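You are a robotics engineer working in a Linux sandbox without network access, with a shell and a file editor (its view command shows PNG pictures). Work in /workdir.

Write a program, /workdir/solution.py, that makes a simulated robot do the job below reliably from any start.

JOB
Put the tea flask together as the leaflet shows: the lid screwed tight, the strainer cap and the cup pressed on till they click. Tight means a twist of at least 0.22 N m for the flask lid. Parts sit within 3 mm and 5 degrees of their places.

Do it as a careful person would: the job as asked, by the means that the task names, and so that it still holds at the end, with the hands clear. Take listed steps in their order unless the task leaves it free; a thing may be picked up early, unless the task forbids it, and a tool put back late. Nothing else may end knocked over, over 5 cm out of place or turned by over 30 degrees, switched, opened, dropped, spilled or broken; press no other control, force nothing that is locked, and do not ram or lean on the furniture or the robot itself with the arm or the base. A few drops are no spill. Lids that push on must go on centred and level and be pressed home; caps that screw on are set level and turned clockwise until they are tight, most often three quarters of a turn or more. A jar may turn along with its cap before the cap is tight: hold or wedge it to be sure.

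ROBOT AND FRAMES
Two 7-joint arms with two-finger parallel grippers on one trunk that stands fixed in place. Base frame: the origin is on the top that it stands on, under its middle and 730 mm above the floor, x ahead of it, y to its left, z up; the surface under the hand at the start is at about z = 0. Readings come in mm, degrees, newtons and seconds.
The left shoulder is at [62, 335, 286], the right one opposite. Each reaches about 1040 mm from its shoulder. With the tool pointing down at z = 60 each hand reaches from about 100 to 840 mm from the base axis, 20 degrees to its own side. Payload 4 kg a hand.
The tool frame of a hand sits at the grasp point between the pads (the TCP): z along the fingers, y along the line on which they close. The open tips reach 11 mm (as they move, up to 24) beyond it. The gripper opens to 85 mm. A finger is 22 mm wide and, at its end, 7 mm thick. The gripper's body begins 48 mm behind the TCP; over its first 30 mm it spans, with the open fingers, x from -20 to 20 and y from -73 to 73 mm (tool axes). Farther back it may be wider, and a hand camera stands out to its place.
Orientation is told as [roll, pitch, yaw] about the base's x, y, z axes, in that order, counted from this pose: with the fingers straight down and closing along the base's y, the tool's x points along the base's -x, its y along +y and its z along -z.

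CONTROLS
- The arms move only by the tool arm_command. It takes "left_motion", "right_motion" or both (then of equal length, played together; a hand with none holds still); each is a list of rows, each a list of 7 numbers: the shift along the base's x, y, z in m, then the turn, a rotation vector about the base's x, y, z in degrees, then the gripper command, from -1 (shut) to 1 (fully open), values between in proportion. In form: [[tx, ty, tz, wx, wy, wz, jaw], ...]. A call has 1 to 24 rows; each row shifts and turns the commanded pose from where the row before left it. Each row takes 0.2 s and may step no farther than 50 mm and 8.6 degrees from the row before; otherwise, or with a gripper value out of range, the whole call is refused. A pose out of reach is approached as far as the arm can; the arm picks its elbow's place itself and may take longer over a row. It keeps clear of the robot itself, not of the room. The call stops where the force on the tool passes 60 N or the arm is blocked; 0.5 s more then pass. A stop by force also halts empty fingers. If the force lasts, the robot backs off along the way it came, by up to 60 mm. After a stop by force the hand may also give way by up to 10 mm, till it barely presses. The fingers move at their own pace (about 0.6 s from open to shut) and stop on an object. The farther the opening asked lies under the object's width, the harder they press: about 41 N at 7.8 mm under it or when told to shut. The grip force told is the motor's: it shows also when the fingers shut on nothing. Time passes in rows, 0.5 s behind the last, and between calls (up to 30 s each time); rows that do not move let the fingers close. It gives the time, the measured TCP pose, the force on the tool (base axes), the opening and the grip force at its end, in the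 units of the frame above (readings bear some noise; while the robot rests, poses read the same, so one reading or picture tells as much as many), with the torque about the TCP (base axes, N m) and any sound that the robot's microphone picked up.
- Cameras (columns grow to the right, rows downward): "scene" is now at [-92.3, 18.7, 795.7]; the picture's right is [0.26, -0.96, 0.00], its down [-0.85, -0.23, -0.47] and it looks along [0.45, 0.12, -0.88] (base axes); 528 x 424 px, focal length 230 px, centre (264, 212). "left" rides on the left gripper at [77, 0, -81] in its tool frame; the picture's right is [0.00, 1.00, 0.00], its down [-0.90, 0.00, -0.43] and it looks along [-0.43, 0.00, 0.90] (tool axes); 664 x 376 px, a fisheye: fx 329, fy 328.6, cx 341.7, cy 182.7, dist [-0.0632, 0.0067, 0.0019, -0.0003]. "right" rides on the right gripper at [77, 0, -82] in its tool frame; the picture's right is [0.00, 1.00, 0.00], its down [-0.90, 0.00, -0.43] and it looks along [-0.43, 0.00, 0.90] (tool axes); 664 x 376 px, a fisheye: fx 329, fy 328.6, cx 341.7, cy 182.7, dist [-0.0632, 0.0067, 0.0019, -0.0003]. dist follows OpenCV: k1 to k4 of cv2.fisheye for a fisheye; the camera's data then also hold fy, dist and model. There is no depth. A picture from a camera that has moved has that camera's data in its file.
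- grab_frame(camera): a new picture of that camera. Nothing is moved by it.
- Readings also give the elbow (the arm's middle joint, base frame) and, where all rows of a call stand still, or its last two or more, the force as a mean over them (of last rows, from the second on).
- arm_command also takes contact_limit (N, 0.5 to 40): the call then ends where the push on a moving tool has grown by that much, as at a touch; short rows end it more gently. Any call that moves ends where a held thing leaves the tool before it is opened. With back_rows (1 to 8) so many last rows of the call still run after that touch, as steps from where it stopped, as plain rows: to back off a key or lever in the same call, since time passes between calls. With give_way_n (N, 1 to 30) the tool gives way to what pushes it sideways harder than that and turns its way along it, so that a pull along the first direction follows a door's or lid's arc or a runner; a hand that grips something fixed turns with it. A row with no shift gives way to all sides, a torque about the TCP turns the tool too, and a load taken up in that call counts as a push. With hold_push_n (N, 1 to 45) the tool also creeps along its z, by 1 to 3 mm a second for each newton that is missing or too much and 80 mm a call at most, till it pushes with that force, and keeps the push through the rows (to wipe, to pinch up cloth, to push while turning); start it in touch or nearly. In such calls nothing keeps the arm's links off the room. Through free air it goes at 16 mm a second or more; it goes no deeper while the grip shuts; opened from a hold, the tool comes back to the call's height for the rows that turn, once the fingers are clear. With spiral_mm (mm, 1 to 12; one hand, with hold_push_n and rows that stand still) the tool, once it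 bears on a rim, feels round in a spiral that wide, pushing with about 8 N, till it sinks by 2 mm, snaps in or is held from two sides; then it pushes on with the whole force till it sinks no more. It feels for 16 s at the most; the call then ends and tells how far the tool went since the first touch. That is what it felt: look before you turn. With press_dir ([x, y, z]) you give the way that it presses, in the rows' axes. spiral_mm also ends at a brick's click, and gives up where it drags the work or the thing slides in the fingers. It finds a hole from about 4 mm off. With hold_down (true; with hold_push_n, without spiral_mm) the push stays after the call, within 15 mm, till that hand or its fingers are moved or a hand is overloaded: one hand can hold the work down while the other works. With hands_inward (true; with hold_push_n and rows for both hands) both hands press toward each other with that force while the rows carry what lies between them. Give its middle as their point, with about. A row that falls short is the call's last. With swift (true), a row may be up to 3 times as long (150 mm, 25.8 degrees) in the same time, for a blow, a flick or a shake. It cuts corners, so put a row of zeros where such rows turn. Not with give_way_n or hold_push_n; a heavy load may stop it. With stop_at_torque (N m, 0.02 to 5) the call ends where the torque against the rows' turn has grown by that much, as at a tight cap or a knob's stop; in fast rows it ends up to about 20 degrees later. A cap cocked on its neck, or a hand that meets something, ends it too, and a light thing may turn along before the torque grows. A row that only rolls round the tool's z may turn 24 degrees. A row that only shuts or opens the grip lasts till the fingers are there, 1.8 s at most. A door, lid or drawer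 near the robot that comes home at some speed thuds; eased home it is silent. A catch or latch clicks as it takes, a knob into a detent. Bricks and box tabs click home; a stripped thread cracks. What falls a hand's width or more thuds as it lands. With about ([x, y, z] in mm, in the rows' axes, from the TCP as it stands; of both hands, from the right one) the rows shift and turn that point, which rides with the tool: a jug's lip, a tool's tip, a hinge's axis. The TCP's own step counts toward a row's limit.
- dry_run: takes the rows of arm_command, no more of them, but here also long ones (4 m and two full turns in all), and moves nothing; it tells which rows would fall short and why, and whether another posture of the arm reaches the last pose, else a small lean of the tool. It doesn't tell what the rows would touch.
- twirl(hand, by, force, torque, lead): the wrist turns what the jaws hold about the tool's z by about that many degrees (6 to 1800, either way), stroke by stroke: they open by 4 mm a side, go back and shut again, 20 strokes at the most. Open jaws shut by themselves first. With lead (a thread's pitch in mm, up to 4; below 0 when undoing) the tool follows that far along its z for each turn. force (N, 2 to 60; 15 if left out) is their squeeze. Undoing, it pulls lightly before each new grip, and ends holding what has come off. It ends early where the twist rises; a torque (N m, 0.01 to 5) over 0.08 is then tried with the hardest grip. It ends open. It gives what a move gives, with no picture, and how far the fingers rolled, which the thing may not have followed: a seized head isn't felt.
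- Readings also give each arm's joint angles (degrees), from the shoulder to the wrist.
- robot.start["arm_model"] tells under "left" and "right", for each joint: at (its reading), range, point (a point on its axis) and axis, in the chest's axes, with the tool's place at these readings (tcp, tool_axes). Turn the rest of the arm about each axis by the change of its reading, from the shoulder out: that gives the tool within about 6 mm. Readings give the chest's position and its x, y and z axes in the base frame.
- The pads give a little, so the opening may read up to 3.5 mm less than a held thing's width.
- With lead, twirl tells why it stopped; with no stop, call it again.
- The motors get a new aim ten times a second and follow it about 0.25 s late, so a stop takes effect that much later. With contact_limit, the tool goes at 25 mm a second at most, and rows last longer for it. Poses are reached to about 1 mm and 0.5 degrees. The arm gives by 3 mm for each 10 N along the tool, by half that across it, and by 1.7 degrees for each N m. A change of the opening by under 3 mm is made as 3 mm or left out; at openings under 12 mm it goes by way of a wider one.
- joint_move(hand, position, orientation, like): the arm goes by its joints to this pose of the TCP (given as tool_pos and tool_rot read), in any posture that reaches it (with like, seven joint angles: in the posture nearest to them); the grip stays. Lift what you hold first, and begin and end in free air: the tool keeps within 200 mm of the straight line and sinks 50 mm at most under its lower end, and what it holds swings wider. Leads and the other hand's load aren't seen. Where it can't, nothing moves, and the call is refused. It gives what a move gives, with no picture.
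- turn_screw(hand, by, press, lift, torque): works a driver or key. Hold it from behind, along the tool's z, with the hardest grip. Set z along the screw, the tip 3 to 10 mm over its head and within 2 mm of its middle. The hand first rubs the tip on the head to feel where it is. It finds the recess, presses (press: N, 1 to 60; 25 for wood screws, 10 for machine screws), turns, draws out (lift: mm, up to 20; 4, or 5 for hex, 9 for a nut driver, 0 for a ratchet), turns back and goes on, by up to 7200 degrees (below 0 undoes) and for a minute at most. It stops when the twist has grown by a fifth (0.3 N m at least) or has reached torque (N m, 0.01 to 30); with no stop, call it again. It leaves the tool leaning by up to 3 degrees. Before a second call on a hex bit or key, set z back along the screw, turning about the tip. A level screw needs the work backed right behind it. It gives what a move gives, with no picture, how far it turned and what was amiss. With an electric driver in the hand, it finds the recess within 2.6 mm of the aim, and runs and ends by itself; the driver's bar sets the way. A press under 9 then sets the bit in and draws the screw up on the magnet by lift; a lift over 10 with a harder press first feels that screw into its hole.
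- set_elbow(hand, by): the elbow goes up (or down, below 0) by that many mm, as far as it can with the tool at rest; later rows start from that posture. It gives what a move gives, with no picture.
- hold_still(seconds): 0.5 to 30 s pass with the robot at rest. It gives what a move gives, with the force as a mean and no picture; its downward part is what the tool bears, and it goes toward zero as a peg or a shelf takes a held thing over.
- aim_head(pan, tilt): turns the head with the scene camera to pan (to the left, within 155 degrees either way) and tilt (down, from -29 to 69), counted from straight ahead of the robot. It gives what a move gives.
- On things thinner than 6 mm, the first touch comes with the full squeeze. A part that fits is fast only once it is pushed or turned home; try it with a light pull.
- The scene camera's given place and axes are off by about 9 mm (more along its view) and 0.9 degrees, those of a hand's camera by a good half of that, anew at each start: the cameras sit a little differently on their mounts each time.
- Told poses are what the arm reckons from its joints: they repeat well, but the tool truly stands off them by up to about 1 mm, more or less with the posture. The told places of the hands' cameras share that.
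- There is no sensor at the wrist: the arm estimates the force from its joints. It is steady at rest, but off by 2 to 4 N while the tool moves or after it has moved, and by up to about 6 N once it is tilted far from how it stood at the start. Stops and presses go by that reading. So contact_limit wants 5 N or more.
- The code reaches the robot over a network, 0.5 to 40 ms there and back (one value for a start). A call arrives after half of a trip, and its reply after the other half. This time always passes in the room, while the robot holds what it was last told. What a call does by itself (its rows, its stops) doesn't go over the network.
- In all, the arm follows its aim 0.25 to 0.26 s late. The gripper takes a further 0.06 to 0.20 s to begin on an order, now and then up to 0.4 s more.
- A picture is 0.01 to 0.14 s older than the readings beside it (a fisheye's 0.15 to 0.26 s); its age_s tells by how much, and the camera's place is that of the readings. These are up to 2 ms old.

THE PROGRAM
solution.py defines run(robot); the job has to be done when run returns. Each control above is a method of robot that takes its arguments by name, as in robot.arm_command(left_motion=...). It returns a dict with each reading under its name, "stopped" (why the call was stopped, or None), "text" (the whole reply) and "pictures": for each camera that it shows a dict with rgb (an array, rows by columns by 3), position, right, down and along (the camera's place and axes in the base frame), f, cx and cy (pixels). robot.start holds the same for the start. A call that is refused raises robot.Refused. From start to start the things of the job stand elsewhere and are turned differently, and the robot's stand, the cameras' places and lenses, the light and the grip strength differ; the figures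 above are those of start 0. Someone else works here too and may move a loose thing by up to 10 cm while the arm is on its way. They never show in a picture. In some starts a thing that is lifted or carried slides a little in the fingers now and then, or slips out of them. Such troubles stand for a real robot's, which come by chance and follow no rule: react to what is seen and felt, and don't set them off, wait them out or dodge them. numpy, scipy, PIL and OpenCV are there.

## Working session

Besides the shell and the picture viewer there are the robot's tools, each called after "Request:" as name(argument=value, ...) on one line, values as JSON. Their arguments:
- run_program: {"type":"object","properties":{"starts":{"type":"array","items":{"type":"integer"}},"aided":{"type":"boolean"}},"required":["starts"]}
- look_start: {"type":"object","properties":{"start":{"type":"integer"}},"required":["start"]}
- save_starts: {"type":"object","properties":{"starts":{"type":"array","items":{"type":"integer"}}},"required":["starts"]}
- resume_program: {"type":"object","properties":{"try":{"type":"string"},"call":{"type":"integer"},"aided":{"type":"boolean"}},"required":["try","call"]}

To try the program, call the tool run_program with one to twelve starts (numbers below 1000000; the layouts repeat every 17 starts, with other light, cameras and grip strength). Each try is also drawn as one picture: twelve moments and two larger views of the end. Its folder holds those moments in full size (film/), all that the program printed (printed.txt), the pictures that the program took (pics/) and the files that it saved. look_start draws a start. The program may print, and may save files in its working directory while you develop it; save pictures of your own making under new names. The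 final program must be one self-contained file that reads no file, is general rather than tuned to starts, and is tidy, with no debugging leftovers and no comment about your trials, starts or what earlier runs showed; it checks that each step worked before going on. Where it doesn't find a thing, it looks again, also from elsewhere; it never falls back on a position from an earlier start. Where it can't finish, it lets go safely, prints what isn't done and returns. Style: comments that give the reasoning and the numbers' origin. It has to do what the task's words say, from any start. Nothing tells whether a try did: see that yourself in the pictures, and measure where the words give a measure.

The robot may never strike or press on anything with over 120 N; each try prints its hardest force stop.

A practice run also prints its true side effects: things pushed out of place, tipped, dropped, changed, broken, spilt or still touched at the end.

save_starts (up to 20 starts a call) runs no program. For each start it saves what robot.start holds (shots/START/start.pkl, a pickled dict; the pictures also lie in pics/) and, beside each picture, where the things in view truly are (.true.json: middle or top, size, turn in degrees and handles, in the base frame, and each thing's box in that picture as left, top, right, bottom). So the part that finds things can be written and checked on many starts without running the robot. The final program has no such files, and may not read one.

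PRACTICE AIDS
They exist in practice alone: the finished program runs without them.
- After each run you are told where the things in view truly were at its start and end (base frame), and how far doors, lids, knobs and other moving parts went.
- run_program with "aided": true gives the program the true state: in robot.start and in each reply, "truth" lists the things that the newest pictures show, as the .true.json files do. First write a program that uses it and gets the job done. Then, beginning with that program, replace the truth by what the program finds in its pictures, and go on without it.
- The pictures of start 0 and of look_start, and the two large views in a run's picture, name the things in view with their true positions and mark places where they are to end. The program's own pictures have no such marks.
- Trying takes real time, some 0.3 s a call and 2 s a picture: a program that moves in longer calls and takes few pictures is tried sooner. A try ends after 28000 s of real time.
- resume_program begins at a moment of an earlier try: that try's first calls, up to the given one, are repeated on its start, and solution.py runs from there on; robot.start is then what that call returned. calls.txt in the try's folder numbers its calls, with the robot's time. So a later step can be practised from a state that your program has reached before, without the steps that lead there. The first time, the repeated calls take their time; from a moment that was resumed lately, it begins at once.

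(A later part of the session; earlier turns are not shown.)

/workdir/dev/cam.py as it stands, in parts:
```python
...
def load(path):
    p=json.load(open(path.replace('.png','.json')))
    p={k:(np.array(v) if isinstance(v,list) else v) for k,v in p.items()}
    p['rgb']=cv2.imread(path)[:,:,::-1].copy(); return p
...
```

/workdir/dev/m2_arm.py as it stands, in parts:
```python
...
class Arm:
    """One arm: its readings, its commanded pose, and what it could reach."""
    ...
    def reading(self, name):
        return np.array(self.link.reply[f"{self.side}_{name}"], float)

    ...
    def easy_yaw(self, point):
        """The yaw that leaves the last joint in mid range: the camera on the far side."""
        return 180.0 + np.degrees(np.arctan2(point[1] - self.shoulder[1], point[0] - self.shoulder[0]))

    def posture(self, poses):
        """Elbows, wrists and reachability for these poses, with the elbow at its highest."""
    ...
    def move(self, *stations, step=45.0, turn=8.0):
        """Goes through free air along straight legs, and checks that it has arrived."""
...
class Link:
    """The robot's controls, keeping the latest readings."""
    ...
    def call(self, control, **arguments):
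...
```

```bash
cd /workdir && python3 dev/mont.py shots/0/pics/000_scene.png shots/5/pics/000_scene.png shots/9/pics/000_scene.png shots/1/pics/000_scene.png shots/11/pics/000_scene.png shots/16/pics/000_scene.png -o /tmp/m.png -c 3 -s 1; cat dev/cam.py; cat dev/mont.py
```

```text
import json, numpy as np, cv2
def load(path):
    p=json.load(open(path.replace('.png','.json')))
    p={k:(np.array(v) if isinstance(v,list) else v) for k,v in p.items()}
    p['rgb']=cv2.imread(path)[:,:,::-1].copy(); return p
def proj(p,X):
    d=X-p['position']; x,y,z=d@p['right'],d@p['down'],d@p['along']
    if 'dist' not in p: return np.stack([p['f']*x/z+p['cx'],p['f']*y/z+p['cy']],-1)
    r=np.hypot(x,y)+1e-9; t=np.arctan2(r,z); k=p['dist']; t2=t*t
    s=t*(1+t2*(k[0]+t2*(k[1]+t2*(k[2]+t2*k[3]))))/r
    return np.stack([p['f']*x*s+p['cx'],p['fy']*y*s+p['cy']],-1)
def plane(p,o,a,b,ra,rb,s=3,grid=10,gamma=1):
    A,B=np.meshgrid(np.arange(ra[0],ra[1],1/s),np.arange(rb[1],rb[0],-1/s))
    uv=proj(p,np.array(o)+A[...,None]*np.array(a)+B[...,None]*np.array(b)).astype(np.float32)
    im=cv2.remap(p['rgb'][:,:,::-1],uv[...,0],uv[...,1],cv2.INTER_CUBIC)
    im=(255*(im/255.)**gamma).astype(np.uint8)
    ov=im.copy()
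    for x in range(ra[0],ra[1],grid): 
        cv2.line(ov,(int((x-ra[0])*s),0),(int((x-ra[0])*s),im.shape[0]),(0,0,255) if x%(5*grid)==0 else (255,255,0),1)
        if x%(5*grid)==0: cv2.putText(im,str(x),(int((x-ra[0])*s),12),0,.45,(0,0,255),1)
    for y in range(rb[0],rb[1],grid): 
        cv2.line(ov,(0,int((rb[1]-y)*s)),(im.shape[1],int((rb[1]-y)*s)),(0,0,255) if y%(5*grid)==0 else (255,255,0),1)
        if y%(5*grid)==0: cv2.putText(im,str(y),(0,int((rb[1]-y)*s)),0,.45,(0,0,255),1)
    return cv2.addWeighted(im,.75,ov,.25,0)
import sys,cv2,numpy as np
def mont(files,out,cols=2,scale=1,rot=True,crop=None):
    ims=[]
    for f in files:
        im=cv2.imread(f)
        if crop: im=im[crop[1]:crop[3],crop[0]:crop[2]]
        if rot: im=im[::-1,::-1].copy()
        im=cv2.resize(im,None,fx=scale,fy=scale,interpolation=cv2.INTER_CUBIC)
        cv2.putText(im,f.split('/')[-1],(4,14),0,.45,(0,255,255),1)
        ims.append(im)
    H=max(i.shape[0] for i in ims);W=max(i.shape[1] for i in ims)
    ims=[cv2.copyMakeBorder(i,0,H-i.shape[0],0,W-i.shape[1],0) for i in ims]
    while len(ims)%cols: ims.append(np.zeros_like(ims[0]))
    cv2.imwrite(out,np.vstack([np.hstack(ims[i:i+cols]) for i in range(0,len(ims),cols)]))
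if __name__=='__main__':
    import argparse
    a=argparse.ArgumentParser();a.add_argument('f',nargs='+');a.add_argument('-o',default='/tmp/m.png');a.add_argument('-c',type=int,default=2);a.add_argument('-s',type=float,default=1);a.add_argument('-r',action='store_true');a.add_argument('--crop',type=int,nargs=4)
    a=a.parse_args();mont(a.f,a.o,a.c,a.s,a.r,a.crop)
```

View /tmp/m.png

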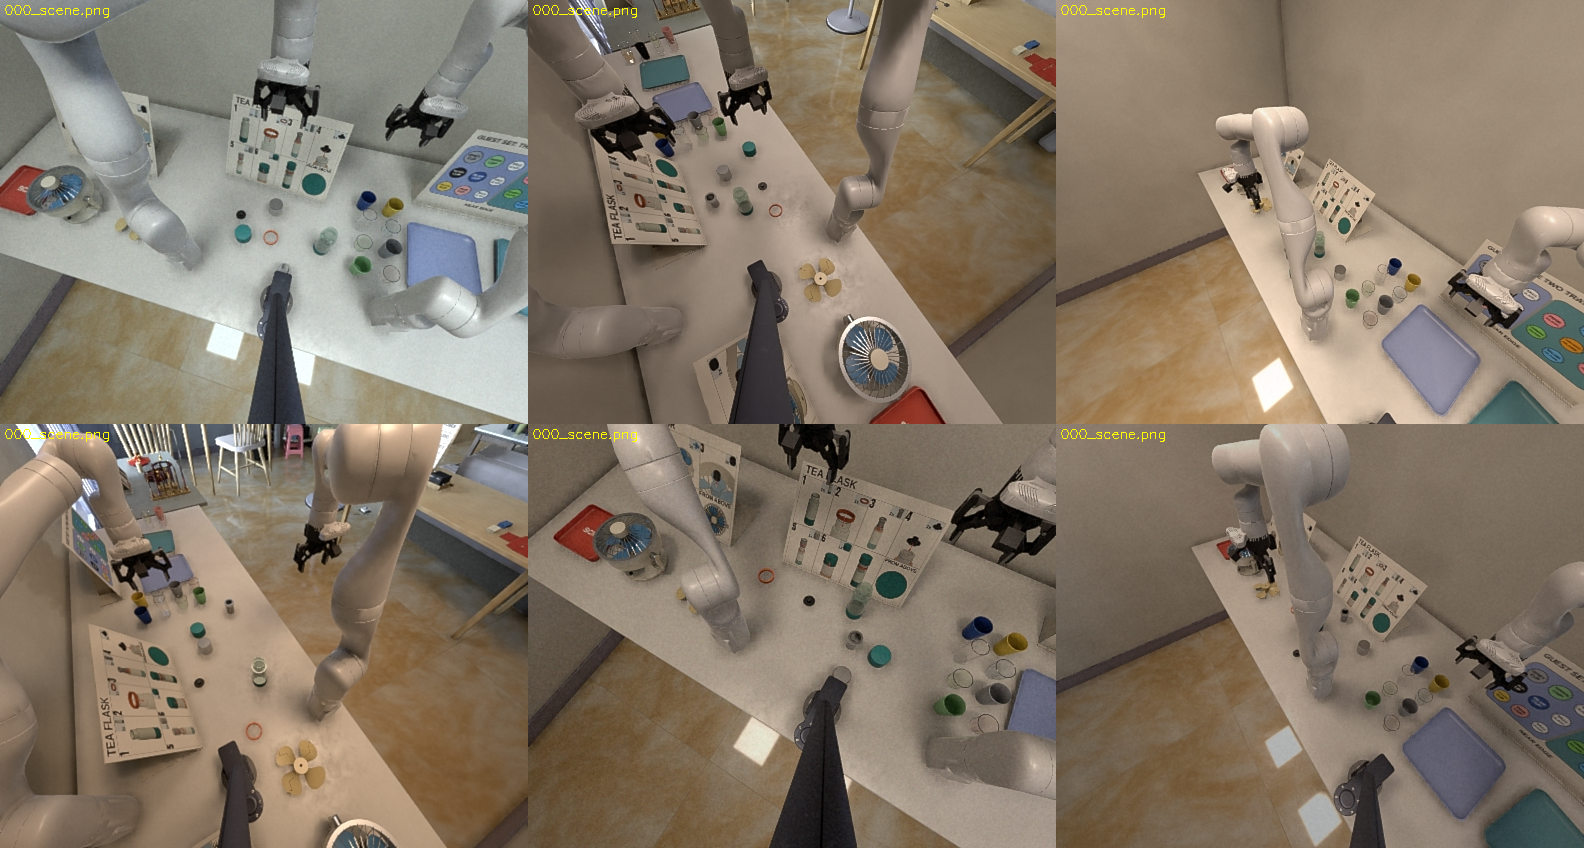

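```bash
cd /workdir && cat > dev/t1.py <<'EOF'
def run(robot):
    link=Link(robot); arms=[Arm(link,s) for s in ('left','right')]
    L,R=arms
    def rep(a): print(a.side,a.reading('tool_pos'),a.reading('tool_rot'),a.reading('joint angles'),a.reading('elbow'),'model',np.round(a.posture(a.pose[None])[0][0]),a.posture(a.pose[None])[2],link.reply['clock'])
    rep(L)
    L.move(np.array([300,300,420,L.easy_yaw((300,300)),0.])); rep(L)
    r=link.call('set_elbow',hand='left',by=100); rep(L); print(r['text'][-400:])
    for tw in (60,120,150,0,-60,-120,-150,0):
        L.move(np.array([300,300,420,L.easy_yaw((300,300))+tw,0.])); rep(L)
    r=link.call('set_elbow',hand='left',by=100); rep(L)
    L.move(np.array([250,100,200,L.easy_yaw((250,100)),0.])); rep(L)
    L.move(np.array([250,100,200,L.easy_yaw((250,100))+140,0.])); rep(L)
    r=link.call('set_elbow',hand='left',by=200); rep(L)
    L.move(np.array([250,100,200,L.easy_yaw((250,100))-140,0.])); rep(L)
    r=link.call('set_elbow',hand='left',by=200); rep(L)
    L.move(np.array([250,100,300,L.easy_yaw((250,100))-140,0.])); rep(L)
EOF
cat dev/m1_head.py dev/m2_arm.py dev/m4_room.py dev/t1.py > solution.py
```

```text
(no output)
```

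Request:
resume_program(try="runs/013_start0", call=72)

```text
start 0: the program crashed; ended at 107 s after 1 calls; force stops 0; side effects: none; picture: runs/015_start0/film.png
truly, at the start (base frame, mm): tea flask middle [215.0, -107.0, 74.0], turned -49.0 degrees; seal ring middle [206.0, 72.0, 5.0], turned -58.0 degrees; tea strainer middle [92.0, 0.0, 33.0], turned -74.0 degrees; strainer cap middle [262.0, 204.0, 11.0], turned -75.0 degrees; flask lid middle [319.0, 84.0, 27.0], turned -98.0 degrees; flask cup middle [186.0, 169.0, 20.0], turned 178.0 degrees; guest cup middle [430.0, -233.0, 36.0], turned -86.0 degrees; guest cup middle [428.0, -330.0, 36.0], turned 51.0 degrees; tall guest glass middle [342.0, -233.0, 50.0], turned 99.0 degrees; dimpled guest glass middle [345.0, -330.0, 28.0], turned 50.0 degrees; flask leaflet middle [512.0, 113.0, 133.0], turned -94.0 degrees; dimpled guest glass middle [260.0, -238.0, 28.0], turned 37.0 degrees; guest cup middle [261.0, -325.0, 36.0], turned -50.0 degrees; guest cup middle [174.0, -233.0, 36.0], turned 111.0 degrees; dimpled guest glass middle [175.0, -329.0, 28.0], turned 99.0 degrees; guest set leaflet middle [557.0, -635.0, 160.0], turned -90.0 degrees
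truly, at the end (base frame, mm): tea flask middle [215.0, -107.0, 74.0], turned -49.0 degrees; seal ring middle [216.0, -108.0, 125.0], turned -68.0 degrees; tea strainer middle [216.0, -107.0, 126.0], turned -20.0 degrees; strainer cap middle [262.0, 204.0, 11.0], turned -75.0 degrees; flask lid middle [319.0, 84.0, 27.0], turned -98.0 degrees; flask cup middle [186.0, 169.0, 20.0], turned 178.0 degrees; flask leaflet middle [512.0, 113.0, 133.0], turned -94.0 degrees
left [300.9 298.4 499.9] [1.000e-01 2.000e-01 1.732e+02] [ -71.4   24.8 -122.9   76.3   23.1  115.7  -36.7] [100.1 497.9 670.1] model [  6. 337. 703.] [ True] 106.7
Traceback (most recent call last):
  File "solution.py", line 361, in run
    L.move(np.array([300,300,420,L.easy_yaw((300,300)),0.])); rep(L)
    ~~~~~~^^^^^^^^^^^^^^^^^^^^^^^^^^^^^^^^^^^^^^^^^^^^^^^^^^
  File "solution.py", line 196, in move
    raise Trouble(f"the {self.side} hand stayed {miss:.0f} mm short of a pose ({stopped})")
<run_path>.Trouble: the left hand stayed 78 mm short of a pose (None)
```

```bash
cd /workdir && cat runs/015_start0/printed.txt
```

```text
left [300.9 298.4 499.9] [1.000e-01 2.000e-01 1.732e+02] [ -71.4   24.8 -122.9   76.3   23.1  115.7  -36.7] [100.1 497.9 670.1] model [  6. 337. 703.] [ True] 106.7
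Traceback (most recent call last):
  File "solution.py", line 361, in run
    L.move(np.array([300,300,420,L.easy_yaw((300,300)),0.])); rep(L)
    ~~~~~~^^^^^^^^^^^^^^^^^^^^^^^^^^^^^^^^^^^^^^^^^^^^^^^^^^
  File "solution.py", line 196, in move
    raise Trouble(f"the {self.side} hand stayed {miss:.0f} mm short of a pose ({stopped})")
<run_path>.Trouble: the left hand stayed 78 mm short of a pose (None)
```

```bash
cd /workdir && python3 - <<'EOF'
s=open('dev/t1.py').read()
s=s.replace("    L.move(np.array([300,300,420,L.easy_yaw((300,300)),0.])); rep(L)\n","    print(L.pose,robot.start['text'])\n    try: L.move(np.array([300,300,420,L.easy_yaw((300,300)),0.]))\n    except Trouble as e: print(e)\n    print(link.reply['text']); rep(L)\n")
open('dev/t1.py','w').write(s)
EOF
cat dev/m1_head.py dev/m2_arm.py dev/m4_room.py dev/t1.py > solution.py
```

```text
(no output)
```

Request:
resume_program(try="runs/013_start0", call=72)

```text
start 0: the program crashed; ended at 110 s after 3 calls; force stops 0; side effects: none; picture: runs/016_start0/film.png
truly, at the start (base frame, mm): tea flask middle [215.0, -107.0, 74.0], turned -49.0 degrees; seal ring middle [206.0, 72.0, 5.0], turned -58.0 degrees; tea strainer middle [92.0, 0.0, 33.0], turned -74.0 degrees; strainer cap middle [262.0, 204.0, 11.0], turned -75.0 degrees; flask lid middle [319.0, 84.0, 27.0], turned -98.0 degrees; flask cup middle [186.0, 169.0, 20.0], turned 178.0 degrees; guest cup middle [430.0, -233.0, 36.0], turned -86.0 degrees; guest cup middle [428.0, -330.0, 36.0], turned 51.0 degrees; tall guest glass middle [342.0, -233.0, 50.0], turned 99.0 degrees; dimpled guest glass middle [345.0, -330.0, 28.0], turned 50.0 degrees; flask leaflet middle [512.0, 113.0, 133.0], turned -94.0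 degrees; dimpled guest glass middle [260.0, -238.0, 28.0], turned 37.0 degrees; guest cup middle [261.0, -325.0, 36.0], turned -50.0 degrees; guest cup middle [174.0, -233.0, 36.0], turned 111.0 degrees; dimpled guest glass middle [175.0, -329.0, 28.0], turned 99.0 degrees; guest set leaflet middle [557.0, -635.0, 160.0], turned -90.0 degrees
truly, at the end (base frame, mm): tea flask middle [215.0, -107.0, 74.0], turned -49.0 degrees; seal ring middle [216.0, -108.0, 125.0], turned -68.0 degrees; tea strainer middle [216.0, -107.0, 126.0], turned -20.0 degrees; strainer cap middle [262.0, 204.0, 11.0], turned -75.0 degrees; flask lid middle [319.0, 84.0, 27.0], turned -98.0 degrees; flask cup middle [186.0, 169.0, 20.0], turned 178.0 degrees; flask leaflet middle [512.0, 113.0, 133.0], turned -94.0 degrees
es)
right joints allow a turn about the tool's z of: [320.0, 0.0]
chest position: [0.1, -0.1, 285.9]
chest axes: [[1.0, 0.0, 0.0], [0.0, 1.0, 0.0], [0.0, 0.0, 1.0]]
head pan, tilt: [15.4, 62.1]
the left hand stayed 78 mm short of a pose (None)
clock: 107.4
left_tool_pos: [301.2, 298.3, 497.6]
left_tool_rot: [0.1, 0.2, 173.2]
left_ft_force: [1.6, -0.8, 1.1]
left_moment: [-0.04, 0.24, -0.2]
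left_width: 68.8
left_grip_force: 0.1
left_joint angles: [-71.6, 25.0, -123.0, 76.8, 23.1, 115.3, -36.9]
left_elbow: [100.1, 498.9, 670.0]
left hand out of reach, approached as far as the arm can: row 1 (row 1: the arm would meet the other arm; short by 37.0 mm and 0.0 degrees)
right_tool_pos: [259.6, 188.1, 259.1]
right_tool_rot: [-0.2, -0.2, 31.3]
right_ft_force: [2.0, -0.4, -0.7]
right_moment: [0.15, 0.33, -0.19]
right_width: 85.2
right_grip_force: 0.1
right_joint angles: [41.1, 52.8, -72.8, 63.3, 50.0, 93.6, 111.4]
right_elbow: [315.8, -119.0, 545.0]
left joints allow a turn about the tool's z of: [0.0, 0.0]
chest position: [0.1, -0.1, 285.9]
chest axes: [[1.0, 0.0, 0.0], [0.0, 1.0, 0.0], [0.0, 0.0, 1.0]]
head pan, tilt: [15.4, 62.1]
left [301.2 298.3 497.6] [1.000e-01 2.000e-01 1.732e+02] [ -71.6   25.  -123.    76.8   23.1  115.3  -36.9] [100.1 498.9 670. ] model [  6. 337. 703.] [ True] 107.4
left [301.1 298.2 497.5] [1.000e-01 2.000e-01 1.732e+02] [ -95.5   14.2 -123.6   76.9   12.6  110.4  -17.6] [ 35.  425.8 694.9] model [  6. 337. 703.] [ True] 109.0
l_pos: [259.6, 188.1, 259.0]
right_tool_rot: [-0.2, -0.2, 31.3]
right_ft_force: [1.9, -0.3, -0.6]
right_moment: [0.13, 0.31, -0.19]
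right_width: 85.2
right_grip_force: 0.1
right_joint angles: [41.1, 52.9, -72.8, 63.3, 50.0, 93.6, 111.4]
right_elbow: [315.8, -119.0, 545.0]
chest position: [0.1, -0.1, 285.9]
chest axes: [[1.0, 0.0, 0.0], [0.0, 1.0, 0.0], [0.0, 0.0, 1.0]]
head pan, tilt: [15.4, 62.1]
Traceback (most recent call last):
  File "solution.py", line 367, in run
    L.move(np.array([300,300,420,L.easy_yaw((300,300))+tw,0.])); rep(L)
    ~~~~~~^^^^^^^^^^^^^^^^^^^^^^^^^^^^^^^^^^^^^^^^^^^^^^^^^^^^^
  File "solution.py", line 196, in move
    raise Trouble(f"the {self.side} hand stayed {miss:.0f} mm short of a pose ({stopped})")
<run_path>.Trouble: the left hand stayed 78 mm short of a pose (None)
```

```bash
cd /workdir && cat runs/016_start0/printed.txt
```

```text
left [300.9 298.4 499.9] [1.000e-01 2.000e-01 1.732e+02] [ -71.4   24.8 -122.9   76.3   23.1  115.7  -36.7] [100.1 497.9 670.1] model [  6. 337. 703.] [ True] 106.7
[3.009e+02 2.984e+02 4.999e+02 1.732e+02 2.000e-01] clock: 106.7
left_tool_pos: [300.9, 298.4, 499.9]
left_tool_rot: [0.1, 0.2, 173.2]
left_ft_force: [0.9, 0.0, 1.2]
left_moment: [0.02, 0.1, -0.18]
left_width: 68.8
left_grip_force: 0.1
left_joint angles: [-71.4, 24.8, -122.9, 76.3, 23.1, 115.7, -36.7]
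left_elbow: [100.1, 497.9, 670.1]
right_tool_pos: [259.5, 188.3, 258.9]
right_tool_rot: [-0.2, -0.2, 31.4]
right_ft_force: [2.1, -0.5, -0.4]
right_moment: [0.15, 0.35, -0.21]
right_width: 85.2
right_grip_force: 0.1
right_joint angles: [41.2, 52.9, -72.8, 63.3, 50.0, 93.7, 111.5]
right_elbow: [315.8, -119.0, 545.0]
right hand out of reach, approached as far as the arm can: row 21 (row 21: the arm would meet the other arm; short by 15.0 mm and 8.0 degrees)
right joints allow a turn about the tool's z of: [320.0, 0.0]
chest position: [0.1, -0.1, 285.9]
chest axes: [[1.0, 0.0, 0.0], [0.0, 1.0, 0.0], [0.0, 0.0, 1.0]]
head pan, tilt: [15.4, 62.1]
the left hand stayed 78 mm short of a pose (None)
clock: 107.4
left_tool_pos: [301.2, 298.3, 497.6]
left_tool_rot: [0.1, 0.2, 173.2]
left_ft_force: [1.6, -0.8, 1.1]
left_moment: [-0.04, 0.24, -0.2]
left_width: 68.8
left_grip_force: 0.1
left_joint angles: [-71.6, 25.0, -123.0, 76.8, 23.1, 115.3, -36.9]
left_elbow: [100.1, 498.9, 670.0]
left hand out of reach, approached as far as the arm can: row 1 (row 1: the arm would meet the other arm; short by 37.0 mm and 0.0 degrees)
right_tool_pos: [259.6, 188.1, 259.1]
right_tool_rot: [-0.2, -0.2, 31.3]
right_ft_force: [2.0, -0.4, -0.7]
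right_moment: [0.15, 0.33, -0.19]
right_width: 85.2
right_grip_force: 0.1
right_joint angles: [41.1, 52.8, -72.8, 63.3, 50.0, 93.6, 111.4]
right_elbow: [315.8, -119.0, 545.0]
left joints allow a turn about the tool's z of: [0.0, 0.0]
chest position: [0.1, -0.1, 285.9]
chest axes: [[1.0, 0.0, 0.0], [0.0, 1.0, 0.0], [0.0, 0.0, 1.0]]
head pan, tilt: [15.4, 62.1]
left [301.2 298.3 497.6] [1.000e-01 2.000e-01 1.732e+02] [ -71.6   25.  -123.    76.8   23.1  115.3  -36.9] [100.1 498.9 670. ] model [  6. 337. 703.] [ True] 107.4
left [301.1 298.2 497.5] [1.000e-01 2.000e-01 1.732e+02] [ -95.5   14.2 -123.6   76.9   12.6  110.4  -17.6] [ 35.  425.8 694.9] model [  6. 337. 703.] [ True] 109.0
l_pos: [259.6, 188.1, 259.0]
right_tool_rot: [-0.2, -0.2, 31.3]
right_ft_force: [1.9, -0.3, -0.6]
right_moment: [0.13, 0.31, -0.19]
right_width: 85.2
right_grip_force: 0.1
right_joint angles: [41.1, 52.9, -72.8, 63.3, 50.0, 93.6, 111.4]
right_elbow: [315.8, -119.0, 545.0]
chest position: [0.1, -0.1, 285.9]
chest axes: [[1.0, 0.0, 0.0], [0.0, 1.0, 0.0], [0.0, 0.0, 1.0]]
head pan, tilt: [15.4, 62.1]
Traceback (most recent call last):
  File "solution.py", line 367, in run
    L.move(np.array([300,300,420,L.easy_yaw((300,300))+tw,0.])); rep(L)
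    ~~~~~~^^^^^^^^^^^^^^^^^^^^^^^^^^^^^^^^^^^^^^^^^^^^^^^^^^^^^
  File "solution.py", line 196, in move
    raise Trouble(f"the {self.side} hand stayed {miss:.0f} mm short of a pose ({stopped})")
<run_path>.Trouble: the left hand stayed 78 mm short of a pose (None)
```

```bash
cd /workdir && python3 - <<'EOF'
import pickle,json,numpy as np,glob
for s in range(17):
    things={}
    for f in glob.glob(f'shots/{s}/pics/000_*.true.json'):
        t=json.load(open(f))
        t=t if isinstance(t,list) else t.get('things',t)
        for x in t: things[(x['name'],tuple(x['centre']))]=x
    out=[]
    for n in ['tea flask','seal ring','tea strainer','strainer cap','flask lid','flask cup','flask leaflet']:
        c=[k[1] for k in things if k[0]==n]
        out.append(f"{n.split()[-1]}({c[0][0]:.0f},{c[0][1]:.0f})" if c else n+'?')
    st=pickle.load(open(f'shots/{s}/start.pkl','rb'))
    print(s,' '.join(out),'L',np.round(st['left_tool_pos']),'R',np.round(st['right_tool_pos']))
EOF
```

```text
0 flask(215,-107) ring(206,72) strainer(92,0) cap(262,204) lid(319,84) cup(186,169) leaflet(512,113) L [364.  96. 391.] R [ 488. -240.  301.]
1 flask(241,-188) ring(91,-91) strainer(611,-223) cap(336,16) lid(466,-56) cup(562,-55) leaflet(329,175) L [543.  18. 332.] R [ 406. -478.  310.]
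2 flask(596,-174) ring(144,-157) strainer(582,-51) cap(251,-101) lid(365,-78) cup(387,-198) leaflet(420,157) L [455.  69. 372.] R [ 500. -403.  327.]
3 flask(365,-121) ring(400,-45) strainer(281,-97) cap(190,-240) lid(455,-177) cup(546,-13) leaflet(462,182) L [543.   2. 333.] R [ 410. -437.  366.]
4 flask(304,-108) ring(466,-86) strainer(534,-187) cap(480,12) lid(197,-106) cup(563,-58) leaflet(434,171) L [543. -10. 324.] R [ 351. -297.  380.]
5 flask(306,-59) ring(245,-158) strainer(390,42) cap(372,-162) lid(496,-46) cup(567,-193) leaflet(456,218) L [367.  82. 382.] R [ 421. -186.  320.]
6 flask(378,-206) ring(204,-209) strainer(586,-132) cap(322,21) lid(456,-115) cup(551,-51) leaflet(444,212) L [540.  64. 294.] R [ 416. -350.  341.]
7 flask(451,-235) ring(391,-111) strainer(508,-93) cap(446,-30) lid(346,-270) cup(619,-19) leaflet(439,167) L [456. -56. 366.] R [ 389. -491.  389.]
8 flask(282,-121) ring(159,-100) strainer(353,9) cap(283,9) lid(564,-36) cup(358,-82) leaflet(391,223) L [440. 134. 340.] R [ 395. -235.  394.]
9 flask(266,594) ring(241,760) strainer(135,661) cap(344,803) lid(270,442) cup(111,559) flask leaflet? L [ 64. 802. 291.] R [374.  43. 272.]
10 flask(273,377) ring(193,596) strainer(227,457) cap(188,774) lid(203,695) cup(128,495) flask leaflet? L [ 64. 677. 393.] R [460.   1. 369.]
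11 flask(320,53) ring(293,365) strainer(217,12) cap(282,194) lid(105,-4) cup(218,-74) leaflet(482,148) L [376. 265. 367.] R [ 361. -105.  361.]
12 flask(618,-264) ring(356,-267) strainer(183,-261) cap(479,-50) lid(520,-205) cup(369,-106) leaflet(413,177) L [543. -30. 337.] R [ 363. -512.  386.]
13 flask(198,6) ring(248,122) strainer(189,215) cap(218,305) lid(293,215) cup(87,143) leaflet(492,216) L [382. 498. 310.] R [375.  31. 292.]
14 flask(300,26) ring(243,267) strainer(229,158) cap(62,114) lid(189,-85) cup(332,194) leaflet(563,173) L [387. 248. 356.] R [ 353. -132.  378.]
15 flask(318,-196) ring(229,149) strainer(304,110) cap(146,45) lid(318,231) cup(124,149) leaflet(556,131) L [361. 104. 350.] R [ 407. -213.  329.]
16 flask(218,585) ring(188,743) strainer(350,551) cap(60,514) lid(310,364) cup(191,460) flask leaflet? L [ 62. 676. 331.] R [374.  34. 271.]
```

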